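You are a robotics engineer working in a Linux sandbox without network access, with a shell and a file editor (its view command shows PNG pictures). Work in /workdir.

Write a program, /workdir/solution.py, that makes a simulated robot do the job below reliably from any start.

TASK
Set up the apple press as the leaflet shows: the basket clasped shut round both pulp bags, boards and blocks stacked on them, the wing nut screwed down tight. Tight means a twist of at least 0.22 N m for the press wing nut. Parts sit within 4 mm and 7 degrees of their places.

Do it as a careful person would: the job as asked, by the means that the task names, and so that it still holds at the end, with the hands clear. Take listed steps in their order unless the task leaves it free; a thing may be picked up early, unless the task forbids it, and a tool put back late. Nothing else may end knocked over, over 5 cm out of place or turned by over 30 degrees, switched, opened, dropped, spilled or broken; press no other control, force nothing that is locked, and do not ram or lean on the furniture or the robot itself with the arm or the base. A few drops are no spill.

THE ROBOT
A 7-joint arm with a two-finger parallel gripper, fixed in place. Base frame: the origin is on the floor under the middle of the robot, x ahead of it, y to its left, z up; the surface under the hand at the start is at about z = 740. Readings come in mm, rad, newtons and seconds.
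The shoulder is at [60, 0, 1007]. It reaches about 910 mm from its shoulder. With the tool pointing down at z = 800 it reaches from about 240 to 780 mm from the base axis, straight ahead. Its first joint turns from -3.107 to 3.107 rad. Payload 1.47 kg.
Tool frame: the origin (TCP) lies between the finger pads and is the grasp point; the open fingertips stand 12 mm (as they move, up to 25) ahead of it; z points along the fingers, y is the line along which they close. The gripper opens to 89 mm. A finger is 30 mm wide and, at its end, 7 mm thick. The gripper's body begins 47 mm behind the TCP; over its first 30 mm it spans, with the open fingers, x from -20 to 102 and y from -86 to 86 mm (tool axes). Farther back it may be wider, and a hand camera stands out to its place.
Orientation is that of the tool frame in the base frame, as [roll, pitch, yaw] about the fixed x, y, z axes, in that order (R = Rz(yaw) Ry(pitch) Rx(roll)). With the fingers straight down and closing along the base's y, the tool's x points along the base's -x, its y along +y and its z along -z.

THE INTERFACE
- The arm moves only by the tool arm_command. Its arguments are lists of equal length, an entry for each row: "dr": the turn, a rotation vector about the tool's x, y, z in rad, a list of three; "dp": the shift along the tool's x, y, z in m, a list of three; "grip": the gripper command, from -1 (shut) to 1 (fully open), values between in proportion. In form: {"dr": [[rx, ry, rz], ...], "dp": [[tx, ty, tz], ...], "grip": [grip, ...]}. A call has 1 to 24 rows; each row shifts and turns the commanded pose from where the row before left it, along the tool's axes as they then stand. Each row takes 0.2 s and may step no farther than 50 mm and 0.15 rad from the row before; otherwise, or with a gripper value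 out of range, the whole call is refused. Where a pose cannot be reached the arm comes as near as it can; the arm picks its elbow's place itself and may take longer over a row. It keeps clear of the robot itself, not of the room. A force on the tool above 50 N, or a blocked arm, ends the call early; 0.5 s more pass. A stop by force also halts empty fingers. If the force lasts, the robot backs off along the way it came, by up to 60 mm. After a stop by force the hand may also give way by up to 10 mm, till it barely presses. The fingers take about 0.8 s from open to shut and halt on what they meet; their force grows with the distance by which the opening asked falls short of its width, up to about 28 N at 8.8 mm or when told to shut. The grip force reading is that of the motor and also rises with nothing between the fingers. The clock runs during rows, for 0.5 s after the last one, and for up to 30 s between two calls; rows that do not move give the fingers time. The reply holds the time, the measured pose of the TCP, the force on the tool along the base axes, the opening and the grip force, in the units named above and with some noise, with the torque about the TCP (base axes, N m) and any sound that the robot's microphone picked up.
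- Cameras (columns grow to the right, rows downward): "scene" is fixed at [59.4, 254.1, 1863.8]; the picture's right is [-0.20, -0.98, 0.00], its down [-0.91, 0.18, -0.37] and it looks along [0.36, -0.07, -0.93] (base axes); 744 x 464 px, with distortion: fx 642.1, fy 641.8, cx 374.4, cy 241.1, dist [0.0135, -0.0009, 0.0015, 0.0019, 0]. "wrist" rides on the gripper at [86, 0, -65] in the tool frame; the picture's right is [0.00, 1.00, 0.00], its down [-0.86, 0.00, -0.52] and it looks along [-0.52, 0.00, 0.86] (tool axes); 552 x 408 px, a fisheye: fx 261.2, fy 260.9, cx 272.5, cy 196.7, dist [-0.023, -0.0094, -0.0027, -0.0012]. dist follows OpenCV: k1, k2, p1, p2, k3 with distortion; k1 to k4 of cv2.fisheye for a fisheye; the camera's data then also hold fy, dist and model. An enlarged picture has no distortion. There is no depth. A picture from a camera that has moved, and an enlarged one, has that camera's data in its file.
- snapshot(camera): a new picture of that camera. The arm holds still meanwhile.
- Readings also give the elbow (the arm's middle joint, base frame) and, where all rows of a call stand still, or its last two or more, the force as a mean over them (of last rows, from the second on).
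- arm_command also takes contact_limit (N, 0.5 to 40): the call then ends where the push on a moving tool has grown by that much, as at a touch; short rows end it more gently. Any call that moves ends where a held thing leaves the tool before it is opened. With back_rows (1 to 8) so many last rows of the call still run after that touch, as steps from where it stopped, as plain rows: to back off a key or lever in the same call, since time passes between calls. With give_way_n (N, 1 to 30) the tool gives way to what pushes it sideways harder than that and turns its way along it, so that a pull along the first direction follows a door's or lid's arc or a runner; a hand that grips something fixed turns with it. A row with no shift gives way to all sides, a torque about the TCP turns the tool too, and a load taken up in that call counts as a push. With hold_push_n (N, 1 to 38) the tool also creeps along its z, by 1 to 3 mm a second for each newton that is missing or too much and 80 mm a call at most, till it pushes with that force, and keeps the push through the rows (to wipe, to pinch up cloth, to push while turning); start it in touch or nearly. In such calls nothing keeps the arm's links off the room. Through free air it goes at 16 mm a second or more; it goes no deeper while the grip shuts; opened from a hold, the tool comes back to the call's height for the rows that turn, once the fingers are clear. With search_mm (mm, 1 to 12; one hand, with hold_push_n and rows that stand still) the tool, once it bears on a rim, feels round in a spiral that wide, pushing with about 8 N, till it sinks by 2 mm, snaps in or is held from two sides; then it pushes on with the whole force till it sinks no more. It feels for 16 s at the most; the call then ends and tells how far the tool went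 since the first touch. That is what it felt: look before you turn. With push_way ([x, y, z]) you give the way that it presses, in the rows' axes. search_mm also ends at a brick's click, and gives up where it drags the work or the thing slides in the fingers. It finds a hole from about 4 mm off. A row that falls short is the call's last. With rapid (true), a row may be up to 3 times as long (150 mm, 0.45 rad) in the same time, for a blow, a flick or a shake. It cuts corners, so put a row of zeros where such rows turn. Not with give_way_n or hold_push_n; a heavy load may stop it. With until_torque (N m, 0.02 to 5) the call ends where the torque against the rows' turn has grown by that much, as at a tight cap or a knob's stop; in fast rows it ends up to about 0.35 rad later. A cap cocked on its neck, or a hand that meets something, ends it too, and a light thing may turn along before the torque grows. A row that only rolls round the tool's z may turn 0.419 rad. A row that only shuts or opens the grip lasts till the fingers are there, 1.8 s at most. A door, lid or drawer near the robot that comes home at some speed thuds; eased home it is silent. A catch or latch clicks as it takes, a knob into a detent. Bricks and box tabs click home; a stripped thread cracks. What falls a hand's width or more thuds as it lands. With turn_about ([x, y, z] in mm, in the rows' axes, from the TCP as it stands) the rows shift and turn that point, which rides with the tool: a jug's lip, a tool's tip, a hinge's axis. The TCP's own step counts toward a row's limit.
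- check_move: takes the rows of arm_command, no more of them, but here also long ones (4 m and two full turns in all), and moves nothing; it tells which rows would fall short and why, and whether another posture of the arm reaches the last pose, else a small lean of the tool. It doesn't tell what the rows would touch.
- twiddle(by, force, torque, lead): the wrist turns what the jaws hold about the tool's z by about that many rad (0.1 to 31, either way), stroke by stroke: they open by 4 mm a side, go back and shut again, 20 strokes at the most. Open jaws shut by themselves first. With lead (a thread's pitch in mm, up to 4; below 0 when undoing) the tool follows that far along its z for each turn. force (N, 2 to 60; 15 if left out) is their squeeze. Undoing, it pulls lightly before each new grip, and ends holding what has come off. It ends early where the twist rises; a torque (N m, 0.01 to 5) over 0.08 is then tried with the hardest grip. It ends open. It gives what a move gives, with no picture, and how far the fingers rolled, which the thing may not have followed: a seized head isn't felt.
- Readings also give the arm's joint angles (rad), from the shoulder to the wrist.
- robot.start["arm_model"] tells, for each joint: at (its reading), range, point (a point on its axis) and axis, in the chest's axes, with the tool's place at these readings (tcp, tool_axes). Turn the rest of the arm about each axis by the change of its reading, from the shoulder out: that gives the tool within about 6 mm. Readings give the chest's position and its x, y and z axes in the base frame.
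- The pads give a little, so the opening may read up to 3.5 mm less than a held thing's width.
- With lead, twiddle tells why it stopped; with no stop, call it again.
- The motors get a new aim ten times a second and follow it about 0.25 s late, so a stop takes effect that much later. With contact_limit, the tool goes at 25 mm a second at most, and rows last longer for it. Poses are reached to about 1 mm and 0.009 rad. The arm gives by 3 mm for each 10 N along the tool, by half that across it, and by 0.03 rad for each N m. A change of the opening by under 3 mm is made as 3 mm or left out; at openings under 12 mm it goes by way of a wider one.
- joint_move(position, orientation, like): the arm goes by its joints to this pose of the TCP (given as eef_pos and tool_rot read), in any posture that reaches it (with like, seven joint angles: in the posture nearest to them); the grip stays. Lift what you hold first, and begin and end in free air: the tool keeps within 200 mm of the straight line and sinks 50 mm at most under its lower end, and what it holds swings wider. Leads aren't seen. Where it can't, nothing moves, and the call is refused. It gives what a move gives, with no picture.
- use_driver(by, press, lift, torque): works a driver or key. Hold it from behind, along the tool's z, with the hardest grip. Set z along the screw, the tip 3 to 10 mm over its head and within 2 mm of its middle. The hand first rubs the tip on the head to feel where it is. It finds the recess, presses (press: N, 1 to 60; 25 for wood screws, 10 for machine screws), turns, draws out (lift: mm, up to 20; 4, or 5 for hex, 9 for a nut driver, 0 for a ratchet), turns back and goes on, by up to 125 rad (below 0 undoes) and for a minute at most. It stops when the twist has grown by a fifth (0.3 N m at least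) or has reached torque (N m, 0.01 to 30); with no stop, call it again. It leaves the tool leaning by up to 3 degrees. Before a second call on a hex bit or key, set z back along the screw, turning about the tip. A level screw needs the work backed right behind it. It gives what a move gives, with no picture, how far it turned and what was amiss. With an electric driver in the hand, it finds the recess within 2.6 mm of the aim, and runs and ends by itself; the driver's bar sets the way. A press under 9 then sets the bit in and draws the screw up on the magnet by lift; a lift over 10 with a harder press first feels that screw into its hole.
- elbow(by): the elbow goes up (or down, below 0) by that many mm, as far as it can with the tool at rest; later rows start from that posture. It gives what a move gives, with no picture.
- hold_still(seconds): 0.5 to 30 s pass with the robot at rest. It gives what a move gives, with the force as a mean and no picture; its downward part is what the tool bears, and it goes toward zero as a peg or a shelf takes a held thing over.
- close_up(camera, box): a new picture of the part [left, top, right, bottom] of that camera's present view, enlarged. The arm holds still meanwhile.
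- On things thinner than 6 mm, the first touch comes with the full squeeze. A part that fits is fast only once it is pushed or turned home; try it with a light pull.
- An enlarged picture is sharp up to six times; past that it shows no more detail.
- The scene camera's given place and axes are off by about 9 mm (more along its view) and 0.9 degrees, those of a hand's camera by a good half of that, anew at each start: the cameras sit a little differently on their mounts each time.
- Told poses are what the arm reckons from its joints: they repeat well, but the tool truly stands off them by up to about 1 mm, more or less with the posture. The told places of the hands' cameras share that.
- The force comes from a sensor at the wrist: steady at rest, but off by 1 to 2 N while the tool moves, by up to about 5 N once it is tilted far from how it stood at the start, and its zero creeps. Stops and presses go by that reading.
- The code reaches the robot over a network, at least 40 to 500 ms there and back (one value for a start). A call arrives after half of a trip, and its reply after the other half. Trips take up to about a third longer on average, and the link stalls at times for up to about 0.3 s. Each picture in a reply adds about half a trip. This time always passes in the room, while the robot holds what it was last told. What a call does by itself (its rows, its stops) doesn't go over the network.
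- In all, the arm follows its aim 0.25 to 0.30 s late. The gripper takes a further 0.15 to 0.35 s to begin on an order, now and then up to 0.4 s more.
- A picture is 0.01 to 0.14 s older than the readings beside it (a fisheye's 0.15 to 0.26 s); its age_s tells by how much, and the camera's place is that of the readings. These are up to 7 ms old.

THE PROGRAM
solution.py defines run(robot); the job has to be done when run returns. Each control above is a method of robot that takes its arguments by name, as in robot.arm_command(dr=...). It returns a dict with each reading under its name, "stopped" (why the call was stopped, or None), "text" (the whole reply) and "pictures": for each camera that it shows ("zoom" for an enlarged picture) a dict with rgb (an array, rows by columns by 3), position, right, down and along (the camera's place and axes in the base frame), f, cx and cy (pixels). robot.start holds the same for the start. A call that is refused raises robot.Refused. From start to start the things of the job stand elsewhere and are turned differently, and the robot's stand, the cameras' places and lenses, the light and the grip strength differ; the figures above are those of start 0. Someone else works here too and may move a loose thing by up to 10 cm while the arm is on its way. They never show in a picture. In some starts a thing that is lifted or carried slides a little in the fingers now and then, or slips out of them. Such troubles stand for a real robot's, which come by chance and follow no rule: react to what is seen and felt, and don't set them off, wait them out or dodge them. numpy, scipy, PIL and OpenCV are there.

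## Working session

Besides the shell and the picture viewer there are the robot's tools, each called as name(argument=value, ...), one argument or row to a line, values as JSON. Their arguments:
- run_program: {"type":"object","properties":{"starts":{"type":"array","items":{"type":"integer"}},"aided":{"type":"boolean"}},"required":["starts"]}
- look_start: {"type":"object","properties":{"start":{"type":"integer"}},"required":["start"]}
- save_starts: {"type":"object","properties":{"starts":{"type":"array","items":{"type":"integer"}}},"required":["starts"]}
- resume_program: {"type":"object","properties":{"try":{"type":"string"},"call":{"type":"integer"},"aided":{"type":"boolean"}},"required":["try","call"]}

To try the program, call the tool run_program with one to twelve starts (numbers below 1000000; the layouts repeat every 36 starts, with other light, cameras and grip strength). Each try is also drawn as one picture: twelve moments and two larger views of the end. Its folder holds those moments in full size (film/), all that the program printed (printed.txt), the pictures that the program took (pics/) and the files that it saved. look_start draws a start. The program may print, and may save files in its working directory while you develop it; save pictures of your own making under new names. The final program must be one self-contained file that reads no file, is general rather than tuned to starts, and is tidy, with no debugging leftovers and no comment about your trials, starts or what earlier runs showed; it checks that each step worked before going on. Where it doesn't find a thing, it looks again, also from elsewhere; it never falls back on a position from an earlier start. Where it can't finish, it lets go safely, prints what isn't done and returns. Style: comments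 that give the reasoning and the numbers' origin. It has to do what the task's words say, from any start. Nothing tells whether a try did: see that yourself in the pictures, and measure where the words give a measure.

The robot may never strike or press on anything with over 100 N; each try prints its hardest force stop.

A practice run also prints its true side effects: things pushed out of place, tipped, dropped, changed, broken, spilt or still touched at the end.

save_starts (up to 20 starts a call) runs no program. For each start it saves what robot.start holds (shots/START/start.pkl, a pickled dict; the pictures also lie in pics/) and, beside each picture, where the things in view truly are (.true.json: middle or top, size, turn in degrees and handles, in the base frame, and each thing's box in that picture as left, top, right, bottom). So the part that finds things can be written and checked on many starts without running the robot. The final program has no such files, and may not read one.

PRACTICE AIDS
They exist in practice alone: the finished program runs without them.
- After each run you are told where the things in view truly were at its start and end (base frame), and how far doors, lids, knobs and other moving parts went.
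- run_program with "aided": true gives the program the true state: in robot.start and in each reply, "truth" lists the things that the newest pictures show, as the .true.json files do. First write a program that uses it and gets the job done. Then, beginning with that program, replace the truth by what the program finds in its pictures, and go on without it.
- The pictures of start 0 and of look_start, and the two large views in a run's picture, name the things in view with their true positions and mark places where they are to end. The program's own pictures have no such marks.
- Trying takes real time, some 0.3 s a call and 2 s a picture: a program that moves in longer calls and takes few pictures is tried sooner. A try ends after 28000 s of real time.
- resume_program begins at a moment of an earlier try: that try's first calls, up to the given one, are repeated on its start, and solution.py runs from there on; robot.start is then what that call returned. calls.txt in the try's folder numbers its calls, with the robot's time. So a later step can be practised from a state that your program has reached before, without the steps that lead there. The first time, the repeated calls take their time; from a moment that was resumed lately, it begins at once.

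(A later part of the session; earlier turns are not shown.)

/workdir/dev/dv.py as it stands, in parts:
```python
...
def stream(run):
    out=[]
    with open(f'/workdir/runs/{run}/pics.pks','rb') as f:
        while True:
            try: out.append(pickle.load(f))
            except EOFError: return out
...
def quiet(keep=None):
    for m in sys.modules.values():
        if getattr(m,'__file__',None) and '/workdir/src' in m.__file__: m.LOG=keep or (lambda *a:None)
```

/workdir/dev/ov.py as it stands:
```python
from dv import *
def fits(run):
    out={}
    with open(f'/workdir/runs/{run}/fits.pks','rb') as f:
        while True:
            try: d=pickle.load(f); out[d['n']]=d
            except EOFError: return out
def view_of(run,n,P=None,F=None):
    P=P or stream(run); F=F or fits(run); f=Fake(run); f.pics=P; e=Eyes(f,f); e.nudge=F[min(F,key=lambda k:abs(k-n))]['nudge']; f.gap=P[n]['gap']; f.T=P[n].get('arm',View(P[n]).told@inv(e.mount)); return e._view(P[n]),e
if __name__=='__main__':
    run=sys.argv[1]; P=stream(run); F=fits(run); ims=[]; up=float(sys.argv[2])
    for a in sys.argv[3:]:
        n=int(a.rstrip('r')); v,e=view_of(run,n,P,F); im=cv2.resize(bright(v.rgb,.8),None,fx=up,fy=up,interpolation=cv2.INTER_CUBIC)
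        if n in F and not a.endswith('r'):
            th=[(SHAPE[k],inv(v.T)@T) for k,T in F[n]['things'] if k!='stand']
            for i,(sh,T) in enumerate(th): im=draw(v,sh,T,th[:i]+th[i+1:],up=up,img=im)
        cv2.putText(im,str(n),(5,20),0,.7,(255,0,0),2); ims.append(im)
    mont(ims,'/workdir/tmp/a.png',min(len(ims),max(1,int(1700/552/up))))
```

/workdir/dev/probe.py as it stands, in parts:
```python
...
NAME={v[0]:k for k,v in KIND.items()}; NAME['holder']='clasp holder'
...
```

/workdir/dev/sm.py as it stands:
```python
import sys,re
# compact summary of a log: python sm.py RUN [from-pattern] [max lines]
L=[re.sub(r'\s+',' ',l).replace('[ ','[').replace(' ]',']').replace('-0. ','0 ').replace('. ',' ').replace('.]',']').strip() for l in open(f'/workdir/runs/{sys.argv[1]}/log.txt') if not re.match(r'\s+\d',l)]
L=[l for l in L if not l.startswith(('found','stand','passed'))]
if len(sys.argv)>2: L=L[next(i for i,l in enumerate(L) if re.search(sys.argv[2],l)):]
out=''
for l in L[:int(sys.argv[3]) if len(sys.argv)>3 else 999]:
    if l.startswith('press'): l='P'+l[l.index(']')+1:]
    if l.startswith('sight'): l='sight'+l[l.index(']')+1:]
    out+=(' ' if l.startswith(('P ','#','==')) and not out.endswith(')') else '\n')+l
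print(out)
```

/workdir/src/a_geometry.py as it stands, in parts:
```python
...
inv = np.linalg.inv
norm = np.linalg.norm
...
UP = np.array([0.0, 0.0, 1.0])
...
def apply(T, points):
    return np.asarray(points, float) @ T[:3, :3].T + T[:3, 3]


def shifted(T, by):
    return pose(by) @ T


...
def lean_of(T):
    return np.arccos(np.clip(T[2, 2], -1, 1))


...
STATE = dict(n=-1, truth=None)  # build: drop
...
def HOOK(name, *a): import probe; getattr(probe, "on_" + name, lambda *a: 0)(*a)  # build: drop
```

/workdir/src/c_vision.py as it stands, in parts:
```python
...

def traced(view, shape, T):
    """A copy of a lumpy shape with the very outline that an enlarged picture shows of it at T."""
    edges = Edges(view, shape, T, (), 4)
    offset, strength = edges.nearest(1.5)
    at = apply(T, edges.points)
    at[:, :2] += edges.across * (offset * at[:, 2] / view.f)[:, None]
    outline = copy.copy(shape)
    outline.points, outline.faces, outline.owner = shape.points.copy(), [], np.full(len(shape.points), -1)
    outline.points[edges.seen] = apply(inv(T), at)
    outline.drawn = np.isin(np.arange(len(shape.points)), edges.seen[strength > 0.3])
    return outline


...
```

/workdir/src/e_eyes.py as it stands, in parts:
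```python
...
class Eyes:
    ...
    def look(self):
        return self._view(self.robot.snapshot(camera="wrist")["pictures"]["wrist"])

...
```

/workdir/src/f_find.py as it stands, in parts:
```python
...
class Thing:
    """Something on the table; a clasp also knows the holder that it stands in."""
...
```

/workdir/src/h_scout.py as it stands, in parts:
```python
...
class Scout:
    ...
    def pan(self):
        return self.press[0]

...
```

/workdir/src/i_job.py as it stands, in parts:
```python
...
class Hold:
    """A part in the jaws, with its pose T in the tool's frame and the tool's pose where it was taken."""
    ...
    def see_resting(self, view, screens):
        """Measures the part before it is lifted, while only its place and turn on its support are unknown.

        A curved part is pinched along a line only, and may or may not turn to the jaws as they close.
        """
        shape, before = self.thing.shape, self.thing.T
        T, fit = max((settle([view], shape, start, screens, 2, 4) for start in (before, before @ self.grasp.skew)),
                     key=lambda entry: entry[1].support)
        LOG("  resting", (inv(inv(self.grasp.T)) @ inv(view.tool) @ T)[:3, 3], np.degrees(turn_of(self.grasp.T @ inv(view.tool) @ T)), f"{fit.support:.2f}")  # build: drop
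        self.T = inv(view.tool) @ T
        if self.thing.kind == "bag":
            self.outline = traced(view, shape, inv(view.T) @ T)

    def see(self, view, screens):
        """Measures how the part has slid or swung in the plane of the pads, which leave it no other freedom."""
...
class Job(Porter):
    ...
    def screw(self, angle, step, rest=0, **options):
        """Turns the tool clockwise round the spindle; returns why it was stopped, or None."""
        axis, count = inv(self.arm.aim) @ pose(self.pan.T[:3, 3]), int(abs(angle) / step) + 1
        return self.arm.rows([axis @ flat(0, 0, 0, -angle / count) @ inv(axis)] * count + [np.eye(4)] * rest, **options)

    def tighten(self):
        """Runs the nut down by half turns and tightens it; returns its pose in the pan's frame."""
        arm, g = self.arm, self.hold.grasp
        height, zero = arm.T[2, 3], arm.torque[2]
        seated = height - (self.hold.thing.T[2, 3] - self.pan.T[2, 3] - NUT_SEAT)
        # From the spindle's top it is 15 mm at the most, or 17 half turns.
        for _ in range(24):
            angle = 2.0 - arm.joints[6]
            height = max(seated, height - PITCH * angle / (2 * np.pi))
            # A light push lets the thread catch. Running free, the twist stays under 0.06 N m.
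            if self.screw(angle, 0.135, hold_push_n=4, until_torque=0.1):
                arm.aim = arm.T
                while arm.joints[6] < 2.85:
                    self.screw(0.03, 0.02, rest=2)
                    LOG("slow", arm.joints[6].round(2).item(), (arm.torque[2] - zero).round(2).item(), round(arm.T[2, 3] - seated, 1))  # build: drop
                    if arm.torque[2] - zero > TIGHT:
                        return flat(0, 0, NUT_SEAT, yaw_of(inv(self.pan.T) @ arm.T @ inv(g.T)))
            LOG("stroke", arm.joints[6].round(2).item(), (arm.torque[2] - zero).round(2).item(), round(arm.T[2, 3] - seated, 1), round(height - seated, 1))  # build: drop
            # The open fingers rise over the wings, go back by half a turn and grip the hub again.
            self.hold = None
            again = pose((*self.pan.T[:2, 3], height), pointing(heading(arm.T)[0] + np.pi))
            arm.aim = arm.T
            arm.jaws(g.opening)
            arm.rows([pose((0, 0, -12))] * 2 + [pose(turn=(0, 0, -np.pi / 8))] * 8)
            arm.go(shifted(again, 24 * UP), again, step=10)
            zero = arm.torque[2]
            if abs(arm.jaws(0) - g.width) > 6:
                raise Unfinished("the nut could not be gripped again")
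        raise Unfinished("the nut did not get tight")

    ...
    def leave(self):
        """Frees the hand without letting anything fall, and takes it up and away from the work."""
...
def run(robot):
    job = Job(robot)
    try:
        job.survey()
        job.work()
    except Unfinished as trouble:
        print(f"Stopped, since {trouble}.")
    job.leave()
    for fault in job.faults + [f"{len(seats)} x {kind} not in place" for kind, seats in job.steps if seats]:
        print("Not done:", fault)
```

```bash
cd /workdir; python dev/sm.py 023_start0 | cut -c1-200 | awk '/^slow/{printf "%s |", $0; next}{print}' | sed 's/slow//g' | cut -c1-900; grep -v "^    [0-9]" -n runs/023_start0/log.txt | grep -m1 -n "slow" ; grep -A14 -m1 "lowered" runs/023_start0/log.txt | cut -c1-200
```

```text
checkpoint 388 == nut cost 0.0 drop 0 [63.5 0] [145.8 -0] [0 0 31.7] P [0.7 4.5 0.1 0] 0.53 n181
sight [-0.6 2.4 0] 0.78 0.48 #0 err nut [0.3 1.5 -1.1] y0.2 lean 0.0/0
sight [-0.8 -2.2 0] 0.85 0.77 #1 err nut [-0.5 -0.7 -1.1] y0.3 lean 0.0/0
resting [-0.4 0 0.8] [-0.2 0.1 -0.1] 0.70 #2 err nut [-1.4 -0.9 -1.1] y0.2 lean 0.1/0 P [0.6 -0.2 0 0] 0.52 n255
held [-2.2 -0.4 2.1 -0.2 -1.9 0.1] 0.58 n292 P [0.5 -0.5 -0.2 0] 0.56 n223 #4 err nut [2.2 -3.1 -3.8] y-0.2 lean 1.7/0 pan [0.3 -1.7 -1.3] y0.3 lean 0.0/0
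held [1.7 0.4 -1.4 0 2.6 -0.2] 0.71 n571 P [-0.2 -0.2 0.4 -0] 0.66 n430 #5 err nut [1.8 -1.4 -2.6] y-0.0 lean 2.7/2 pan [0.1 -1.9 -0.7] y0.2 lean 0.0/0
held [-0.1 0 0.1 0 0 -0.1] 0.71 n572 P [-0.1 -0.2 0.2 0] 0.66 n405 #6 err nut [1.2 -1.8 -2.6] y0.0 lean 0.3/0 pan [0.1 -2.1 -0.9] y0.3 lean 0.0/0
lowered [0.7 -0.3 -2.4] drop 0.0 True
stroke 1.99 0.02 7.5 9.5
stroke 2.0 0.02 7.1 8.6
stroke 2.0 0.04 7.8 7.7
stroke 2.0 0.02 6.3 6.8
stroke 2.0 0.01 5.9 5.9
stroke 2.0 0.02 5.0 5.1
stroke 2.0 0.02 4.5 4.2
stroke 2.0 0.03 3.5 3.3
stroke 2.0 0.04 2.6 2.5
stroke 2.0 0.0 1.6 1.6
stroke 2.0 0.02 1.1 0.7
 1.8 0.14 0.0 | 1.82 0.1 0.0 | 1.85 0.15 0.0 | 1.88 0.13 -0.1 | 1.91 0.14 -0.1 | 1.95 0.25 -0.1 | 1.97 0.12 -0.1 | 2.0 0.25 -0.1 | 2.04 0.23 -0.1 | 2.06 0.28 -0.1 | 2.1 0.26 -0.1 | 2.13 0.32 -0.1 | 2.15 0.3 -0.1 | 2.18 0.28 -0.1 | 2.21 0.24 -0.1 | 2.24 0.28 -0.2 | 2.27 0.54 -0.2 P [0.2 0.2 -0.3 -0] 0.62 n923 |seated [0.2 0.6 -0.4 0.1 -0.7 1] 0.62 n1178 #8 err nut [0.5 -1.2 -1.7] y-0.3 lean 0.7/0 pan [0.3 -0.9 -1.4] y0.3 lean 0.0/0
32:103:slow 1.8 0.14 0.0
  lowered [ 0.7 -0.3 -2.4] drop 0.0 True
    1124.5 [507.9 160.8 978.9] F [ 3.3 -0.1  0.9] T [-4. -4.  4.] gap 30.4 q3,7 [0.2 0.9]  
    1127.2 [508.  160.9 978.5] F [3.8 1.3 2.8] T [-2. 22.  4.] gap 30.4 q3,7 [0.2 2. ]  
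stroke 1.99 0.02 7.5 9.5
    1130.2 [508.  160.9 978.5] F [ 0.5 -0.  -0.9] T [ 3. 10.  1.] gap 45.2 q3,7 [0.2 2. ]  
    1133.2 [ 506.9  160.7 1000.8] F [ 0.2 -0.3 -0.3] T [5. 6. 1.] gap 45.2 q3,7 [ 0.2 -1.2]  
    1135.3 [506.6 159.6 978.2] F [ 0.1 -0.4 -0.5] T [7. 5. 2.] gap 45.2 q3,7 [ 0.2 -1.1]  
    1137.5 [507.9 159.6 978.8] F [ 2.3  0.  -0.3] T [2. 5. 3.] gap 30.4 q3,7 [ 0.2 -1.1]  
    1143.5 [508.3 161.7 978.1] F [-3.7  2.5  4.7] T [-1. 15.  4.] gap 30.4 q3,7 [0.2 2. ]  
stroke 2.0 0.02 7.1 8.6
    1146.0 [508.3 161.7 978.1] F [ 0.5  0.  -0.4] T [ 1. 12.  1.] gap 45.2 q3,7 [0.2 2. ]  
    1149.0 [510.2 159.5 999.5] F [ 0.3 -0.2 -0.6] T [4. 8. 2.] gap 45.2 q3,7 [ 0.2 -1.1]  
    1151.0 [507.6 160.  979.3] F [ 0.1 -0.2 -0.6] T [5. 5. 1.] gap 45.2 q3,7 [ 0.2 -1.1]  
    1153.2 [508.1 159.9 979.5] F [ 1.5 -0.1 -0.7] T [4. 3. 1.] gap 30.4 q3,7 [ 0.2 -1.1]  
    1159.5 [508.1 161.5 978.8] F [ 0.1 -0.2  4.2] T [-6. -6.  5.] gap 30.4 q3,7 [0.2 2. ]  
```

View /workdir/runs/023_start0/film.png

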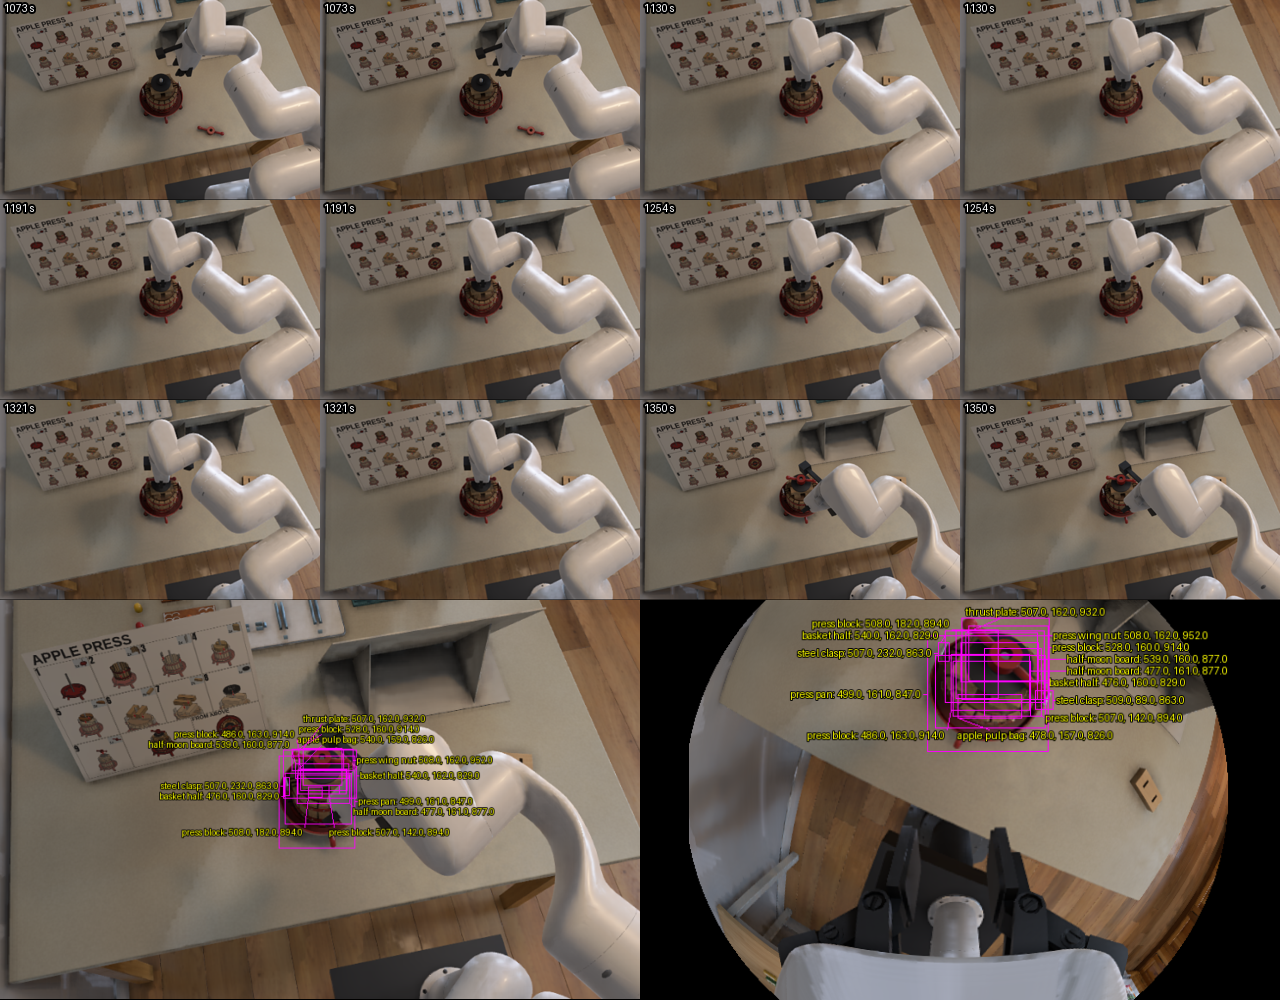

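```bash
cd /workdir; : > dev/resume.txt; sed -i 's/def traced(view, shape, T):/def traced(view, shape, T, width):/; s/edges = Edges(view, shape, T, (), 4)/edges = Edges(view, shape, T, (), 3 * width)/; s/offset, strength = edges.nearest(1.5)/offset, strength = edges.nearest(width)/' src/c_vision.py; sed -i 's/self.outline = traced(view, shape, inv(view.T) @ T)/self.outline = traced(view, shape, inv(view.T) @ T, 1.5)/' src/i_job.py
cd dev; export OMP_NUM_THREADS=1 OPENBLAS_NUM_THREADS=1; cat > t16.py <<'E'
from ov import *
from i_job import *
from probe import NAME
quiet(); R=collections.defaultdict(list)
for run in ('021_start0','021_start8'):
  P=stream(run); F=fits(run); N=sorted(F)
  for s,first in zip(N,N[1:]):
    k,T=F[s]['things'][-1]
    if k in('holder','clasp','bag') or F[first]['things'][-1][0]!=k or T[2,3]>745 or not 20<F[first]['things'][-1][1][2,3]-T[2,3]<40: continue
    v,e=view_of(run,first,P,F); T=shifted(T,30*UP); later=[n for n in N if first<n<first+5 and F[n]['things'][-1][0]==k and abs(P[n]['gap']-P[first]['gap'])<2]
    # the picture was taken after the lift; its true height comes from the arm's rise
    for w in (0,.4):
        th=Thing(k,T); h=Hold(th,Grasp(0,inv(T)@v.tool,P[first]['gap'],50),v.tool); h.see_resting(v,[])
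        if w: h.outline=traced(v,th.shape,inv(v.T)@v.tool@h.T,w)
        for n in later:
            u,_=view_of(run,n,P,F); h.see(u,[(SHAPE[q],U) for q,U in F[n]['things'][:-1]]); m=apply(th.T,dict(basket=(0,31,47),board=(0,30.5,7),block=(0,0,10)).get(k,th.shape.middle))
            t=min([t for t in P[n]['truth'] if t['name']==NAME[k]],key=lambda t:norm(t['centre']-m)); pan=[U for q,U in F[n]['things'] if q=='pan'][0]; pe=pan[:3,3]-dict(start0=(508,162,740),start8=(560,100,740))[run[4:]]
            x=u.tool[:3,0]*(1,1,0); x/=norm(x); d=m-t['centre']-pe; R[k,w].append([d@x,d@np.cross(UP,x),d[2],np.degrees(lean_of(th.T))-t['tilt']])
for key,X in R.items(): print(key,len(X),np.mean(X,0).round(1),np.std(X,0).round(1))
E
python t16.py
```

```text
('basket', 0) 9 [ 0.2  0.4 -0.8  0.4] [0.5 0.7 0.6 0.5]
('basket', 0.4) 9 [ 0.5 -0.2 -0.1  0.8] [0.5 0.6 0.6 0.5]
('board', 0) 4 [ 0.4 -0.  -0.6 -0.7] [0.8 0.4 0.3 0.3]
('board', 0.4) 4 [ 0.2  0.3  1.  -0.1] [0.6 0.5 0.7 0.1]
('block', 0) 8 [-0.2  0.  -0.3  0.5] [0.3 0.5 0.6 0.4]
('block', 0.4) 8 [0.1 0.  0.6 0.7] [0.4 0.5 0.6 0.4]
('plate', 0) 3 [-0.5 -0.2 -1.6  0.2] [0.5 0.3 0.3 0.1]
('plate', 0.4) 3 [ 0.2 -0.2 -0.2  0.3] [0.5 0.3 0.2 0. ]
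```

```bash
cd /workdir; python - <<'E'
p='src/i_job.py'; s=open(p).read()
s=s.replace('''        if self.thing.kind == "bag":
            self.outline = traced(view, shape, inv(view.T) @ T, 1.5)
''','''        # Later pictures are compared with this one's outline, so that the model's own errors cancel.
        self.outline = traced(view, shape, inv(view.T) @ T, 1.5 if self.thing.kind == "bag" else 0.4)
''').replace("self.screw(0.03, 0.02, rest=2)","self.screw(0.018, 0.02, rest=2)")
open(p,'w').write(s)
p='src/c_vision.py'; s=open(p).read()
s=s.replace('''"""A copy of a lumpy shape with the very outline that an enlarged picture shows of it at T."""''','''"""A copy of a shape with the very edges that an enlarged picture shows within about width mm of it at T."""''')
open(p,'w').write(s)
E
cat > dev/fin.py <<'E'
# final errors from the text that run_program prints (pasted on stdin)
import sys,re,numpy as np
def final(things):
    pan=[t for t in things if t[0]=='press pan'][0]; a=np.radians(pan[2]); R=np.array([[np.cos(a),-np.sin(a)],[np.sin(a),np.cos(a)]]); o=np.array(pan[1][:2])+R@(0,9); out=[]
    N={'basket half':[(0,31,89,0)],'steel clasp':[(72,0,123,0)],'apple pulp bag':[(0,30,86,0)],'half-moon board':[(0,30.5,137,0)],'press block':[(21,0,154,90),(0,21,174,0)],'thrust plate':[(0,0,192,None)],'press wing nut':[(0,0,212,None)]}
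    for n,c,y in things:
        if n in N:
            p=np.r_[R.T@(np.array(c[:2])-o),c[2]-740]; d,w=min(((s*p[:2]-q[:2],p[2]-q[2]),q[3]) if 0 else (np.r_[s*p[:2]-q[:2],p[2]-q[2]].tolist(),q[3]) for q in N[n] for s in(1,-1)) if 0 else min(((np.r_[s*p[:2]-q[:2],p[2]-q[2]],q[3]) for q in N[n] for s in(1,-1)),key=lambda e:np.linalg.norm(e[0]))
            t=0 if w is None else (y-pan[2]-w+90)%180-90; out.append(f"{n.split()[-1]}({d[0]:.0f},{d[1]:.0f},{d[2]:.0f},{t:.0f}d)"+('!!' if np.linalg.norm(d)>4 or abs(t)>7 else ''))
    return ' '.join(out).replace('-0','0')
E
cat >> dev/probe.py <<'E'
def on_end(job):
    from fin import final
    tr=STATE['truth']
    if tr and any(t['name']=='press pan' for t in tr): print('FINAL',final([(t['name'],t['centre'],t['yaw']) for t in tr]))
E
python - <<'E'
p='/workdir/src/i_job.py'; s=open(p).read()
s=s.replace("    job.leave()\n","    job.leave()\n    job.eyes.look(); HOOK('end', job)  # build: drop\n"); open(p,'w').write(s)
E
```

```text
(no output)
```

run_program(
  starts=[8,15],
  aided=true,
)

```text
start 8: the program ran to its end; ended at 1136 s after 426 calls; force stops 0; side effects: none; picture: runs/024_start8/film.png
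truly, at the start (base frame, mm): press pan middle [551.0, 100.0, 847.0], turned -90.0 degrees; basket half middle [318.0, 104.0, 787.0], turned 160.0 degrees; steel clasp middle [570.0, -312.0, 769.0], turned -83.0 degrees; apple pulp bag middle [425.0, 658.0, 784.0], turned 10.0 degrees; half-moon board middle [413.0, 256.0, 747.0], turned -155.0 degrees; basket half middle [629.0, 345.0, 787.0], turned -95.0 degrees; steel clasp middle [576.0, -361.0, 769.0], turned -83.0 degrees; apple pulp bag middle [562.0, 589.0, 784.0], turned -21.0 degrees; half-moon board middle [402.0, 488.0, 747.0], turned 166.0 degrees; press block middle [508.0, -43.0, 750.0], turned -26.0 degrees; press block middle [495.0, -285.0, 750.0], turned 58.0 degrees; press block middle [609.0, -108.0, 750.0], turned -32.0 degrees; press block middle [470.0, -138.0, 750.0], turned 68.0 degrees; thrust plate middle [381.0, -74.0, 748.0], turned -69.0 degrees; press wing nut middle [416.0, -359.0, 752.0], turned 92.0 degrees
truly, at the end (base frame, mm): press pan middle [551.0, 100.0, 847.0], turned -90.0 degrees; basket half middle [528.0, 99.0, 829.0], turned 90.0 degrees; steel clasp middle [560.0, 28.0, 863.0], turned 91.0 degrees; apple pulp bag middle [589.0, 99.0, 826.0], turned -92.0 degrees; half-moon board middle [529.0, 99.0, 877.0], turned 89.0 degrees; basket half middle [592.0, 99.0, 829.0], turned -91.0 degrees; steel clasp middle [561.0, 171.0, 863.0], turned 92.0 degrees; apple pulp bag middle [529.0, 97.0, 826.0], turned 91.0 degrees; half-moon board middle [591.0, 99.0, 877.0], turned -89.0 degrees; press block middle [560.0, 121.0, 894.0], turned 0.0 degrees; press block middle [495.0, -285.0, 750.0], turned 58.0 degrees; press block middle [609.0, -108.0, 750.0], turned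 -32.0 degrees; press block middle [470.0, -138.0, 750.0], turned 68.0 degrees; thrust plate middle [381.0, -74.0, 748.0], turned -69.0 degrees; press wing nut middle [416.0, -359.0, 752.0], turned 92.0 degrees
Stopped, since a block did not stay in its place.
FINAL half(-1,1,0,0d) clasp(0,0,0,1d) bag(1,-1,0,-2d) board(-1,0,0,-1d) half(1,1,0,-1d) clasp(-1,-1,0,2d) bag(-3,1,0,1d) board(1,0,0,1d) block(0,0,0,0d) block(364,-65,-144,58d)!! block(187,49,-144,-32d)!! block(217,-90,-144,68d)!! plate(174,-179,-184,0d)!! nut(459,-144,-200,0d)!!
Not done: 1 x block not in place
Not done: 2 x block not in place
Not done: 1 x plate not in place
Not done: 1 x nut not in place

start 15: the program ran to its end; ended at 1439 s after 551 calls; force stops 0; side effects: none; picture: runs/024_start15/film.png
truly, at the start (base frame, mm): press pan middle [382.0, 452.0, 847.0], turned -48.0 degrees; basket half middle [-3.0, 640.0, 787.0], turned 153.0 degrees; steel clasp middle [641.0, 280.0, 769.0], turned -56.0 degrees; apple pulp bag middle [147.0, 765.0, 784.0], turned 86.0 degrees; half-moon board middle [156.0, 558.0, 747.0], turned 113.0 degrees; basket half middle [259.0, 654.0, 787.0], turned -34.0 degrees; steel clasp middle [669.0, 239.0, 769.0], turned -56.0 degrees; apple pulp bag middle [78.0, 452.0, 784.0], turned -178.0 degrees; half-moon board middle [191.0, 363.0, 747.0], turned -152.0 degrees; press block middle [334.0, 224.0, 750.0], turned 34.0 degrees; press block middle [783.0, 87.0, 750.0], turned 94.0 degrees; press block middle [537.0, 238.0, 750.0], turned -4.0 degrees; press block middle [534.0, 357.0, 750.0], turned -146.0 degrees; thrust plate middle [640.0, 77.0, 748.0], turned -179.0 degrees; press wing nut middle [401.0, 122.0, 752.0],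 turned 113.0 degrees; clasp holder middle [654.0, 261.0, 752.0], turned -56.0 degrees
truly, at the end (base frame, mm): press pan middle [382.0, 452.0, 847.0], turned -48.0 degrees; basket half middle [412.0, 480.0, 829.0], turned -47.0 degrees; steel clasp middle [437.0, 405.0, 863.0], turned -47.0 degrees; apple pulp bag middle [409.0, 480.0, 826.0], turned -48.0 degrees; half-moon board middle [413.0, 479.0, 877.0], turned -48.0 degrees; basket half middle [365.0, 436.0, 829.0], turned 132.0 degrees; steel clasp middle [341.0, 510.0, 863.0], turned -45.0 degrees; apple pulp bag middle [368.0, 436.0, 826.0], turned 132.0 degrees; half-moon board middle [365.0, 438.0, 877.0], turned 133.0 degrees; press block middle [375.0, 473.0, 894.0], turned 42.0 degrees; press block middle [371.0, 445.0, 914.0], turned 131.0 degrees; press block middle [405.0, 471.0, 914.0], turned 131.0 degrees; press block middle [404.0, 443.0, 894.0], turned -137.0 degrees; thrust plate middle [389.0, 458.0, 932.0], turned 130.0 degrees; press wing nut middle [389.0, 458.0, 952.0], turned 130.0 degrees
FINAL half(-1,1,0,1d) clasp(0,0,0,1d) bag(-3,0,0,0d) board(1,2,0,0d) half(-1,1,0,0d) clasp(-1,1,0,3d) bag(-3,0,0,0d) board(1,1,0,1d) block(-1,0,0,0d) block(2,1,0,-1d) block(1,0,0,-1d) block(0,1,0,1d) plate(0,0,0,0d) nut(0,0,0,0d)
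```

```bash
cd /workdir; cat > dev/s.sh <<'E'
#!/bin/bash
# s.sh RUN pattern lines : terse log
python /workdir/dev/sm.py "$@" | sed -E 's/ P \[[^]]*\] ([0-9.]+) n[0-9]+/ P\1/; s/ lean 0.0\/0//g; s/ (basket|clasp|bag|board|block|plate|nut|holder) \[/ [/; s/checkpoint/ck/; s/ err//' | cut -c1-170
E
chmod +x dev/s.sh; dev/s.sh 024_start8 "== block" | tail -n +8 | head -40; dev/s.sh 024_start8 | grep -c lowered;  dev/s.sh 024_start15 | grep -c lowered; dev/s.sh 024_start15 | grep "LOST\|SLIP\|fetch"
```

```text
seated [-1 0.1 -0.2 0.4 -0.7 0.1] 0.75 n669 #101 [-0.3 -1 -0.7] y0.3 lean 0.8/0 pan [0.8 -1.1 0] y0.2
ck 303 == block cost 1.2 drop 2 [-31.5 -0] [0.2 -0] [-26 0 33] P0.25
sight [-1.5 -1.3 0] 0.30 0.30 #102 [1.5 -2.1 -0.1] y-0.8
LOST block P0.41
ck 314 == block cost 1.2 drop 2 [-31.8 -0] [0.2 -0] [-26 0 33] P0.27
sight [0.1 -1.6 0] 0.37 0.33 #106 [1.4 -2.4 -0.1] y-1.4
LOST block P0.40
ck 325 == block cost 1.2 drop 2 [-32.2 0] [0.2 -0] [-26 0 33] P0.28
sight [0.4 -2.2 0] 0.39 0.33 #110 [1.9 -2.8 -0.1] y-1.0
LOST block P0.40
ck 336 == block cost 1.2 drop 2 [-31.9 0] [0.2 -0] [-26 0 33] P0.25
sight [0.4 -1.4 0] 0.34 0.35 #114 [1.9 -2.1 -0.1] y-0.6
LOST block P0.41
ck 347 == block cost 1.2 drop 2 [-32.4 -0] [0.2 -0] [-26 0 33] P0.27
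sight [0.7 -0.8 0] 0.41 0.35 #118 [1.8 -1.9 -0.1] y-0.1
LOST block P0.41
ck 358 == block cost 1.2 drop 2 [-32.1 0] [0.2 -0] [-26 0 33] P0.27
sight [0 -1.1 0] 0.38 0.34 #122 [1.3 -1.7 -0.1] y-0.5
LOST block P0.40
ck 369 == block cost 1.2 drop 2 [-31.9 0] [0.2 -0] [-26 0 33] P0.26
sight [0.6 -1.4 0] 0.34 0.34 #126 [1.9 -2.1 -0.1] y-0.2
LOST block P0.40
ck 380 == block cost 1.2 drop 2 [-32 -0] [0.2 -0] [-26 0 33] P0.27
sight [-0.2 -0.6 0] 0.38 0.32 #130 [1.5 -1.7 -0.1] y-0.5
LOST block P0.41
ck 391 == block cost 1.2 drop 2 [-32.3 0] [0.2 -0] [-26 0 33] P0.26
sight [0.2 -0.7 0] 0.38 0.35 #134 [1.7 -1.6 -0.1] y0.2
LOST block P0.41
ck 402 == block cost 1.2 drop 2 [-32.1 -0] [0.2 -0] [-26 0 33] P0.26
sight [0.7 -1.3 0] 0.33 0.35 #138 [2.2 -2.2 -0.1] y-0.4
LOST block P0.40
ck 413 == block cost 1.2 drop 2 [-32 0] [0.2 -0] [-26 0 33] P0.27
sight [-0.1 -0.9 0] 0.37 0.33 #142 [1.5 -1.7 -0.1] y-0.2
LOST block P0.38
11
16
SLIP [239.5 629.1 810.5]
LOST basket P0.49
SLIP [280.1 436.1 836.3]
LOST clasp P0.44
ck 357 == fetch [652.8 -65.5] cost 2.3 [8 0 -15] [78.6 9.1] P0.00
LOST block P0.57
```

```bash
cd /workdir/dev; export OMP_NUM_THREADS=1 OPENBLAS_NUM_THREADS=1; python ov.py 024_start8 1.5 102 102r; ./s.sh 024_start15 "SLIP" 9;  ./s.sh 024_start15 "LOST clasp" 12; ./s.sh 024_start15 "== fetch" 12
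```

```text
SLIP [239.5 629.1 810.5]
LOST basket P0.49
ck 59 == basket cost 0.4 drop 0 [131.9 15] [-68.5 15] [26.8 51.8 98.1] P0.44
sight [-0.4 -0.7 0] 0.91 0.48 #23 [-0.8 -0.2 -0.4] y-0.2
sight [1.1 -0.7 0] 0.78 0.65

LOST clasp P0.44
ck 128 == clasp cost 6.8 drop 0 [-158.8 45] [-47.5 -45] [-25.2 0 45.1] P0.52
sight [-1.2 -0.6 0] 0.62 0.53 #45 [-1 -0.6 -0.6] y-11.0 lean 90.0/90
sight [1.5 1.6 0] 0.28 0.63 #46 [0.5 1 -0.6] y-10.0 lean 90.0/90 P0.60
held [-3.3 0 1.4 0.1 6.6 -0.2] 0.63 n974 P0.52
 == fetch [652.8 -65.5] cost 2.3 [8 0 -15] [78.6 9.1] P0.00
sight [-4 -0.6 0] 0.93 0.68 #119 [-0.1 1.9 -0.9] y-0.5
sight [0.7 -2.2 0] 0.64 0.72 #120 [0.6 -0.3 -0.9] y-0.3
resting [-0.5 0 -0.8] [0.1 -0.2 0] 0.67 #121 [-0.3 -1.2 -2.9] y0.5 lean 7.9/8 P0.61
ck 380 == block cost 1.3 drop 2 [-119.7 -0] [132.5 -0] [-26 0 33] P0.53
```

View /workdir/tmp/a.png

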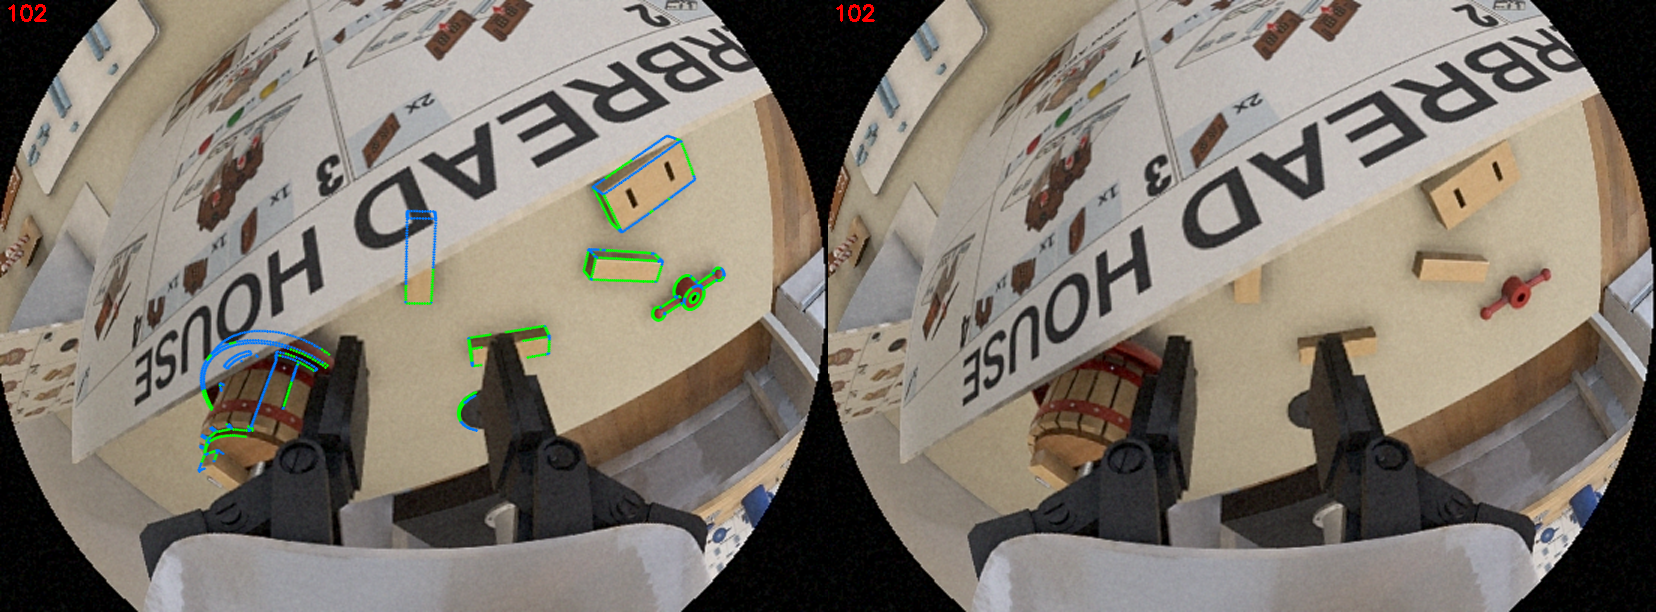

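```bash
cd /workdir; ls; wc -l src/*.py; cat dev/resume.txt; cat solution.py
```

```text
dev
mont.py
pics
runs
shots
solution.py
src
start0
tmp
   208 src/a_geometry.py
   122 src/b_parts.py
   217 src/c_vision.py
   145 src/d_arm.py
   147 src/e_eyes.py
   228 src/f_find.py
   216 src/g_plan.py
   233 src/h_scout.py
   432 src/i_job.py
  1948 total
import sys,traceback,os; sys.path[:0]=['/workdir/src','/workdir/dev']
import i_job, probe
def run(robot):
    try:
        r=open('/workdir/dev/resume.txt').read().split()
        if r:
            job=probe.restore(probe.Spy(robot),r[0],int(r[1])); i_job.Job.survey=lambda s:None; i_job.Job.__init__=lambda s,robot:s.__dict__.update(job.__dict__)
        i_job.run(probe.Spy(robot))
    except Exception as e: i_job.LOG(traceback.format_exc()); print('FAILED',repr(e))
```

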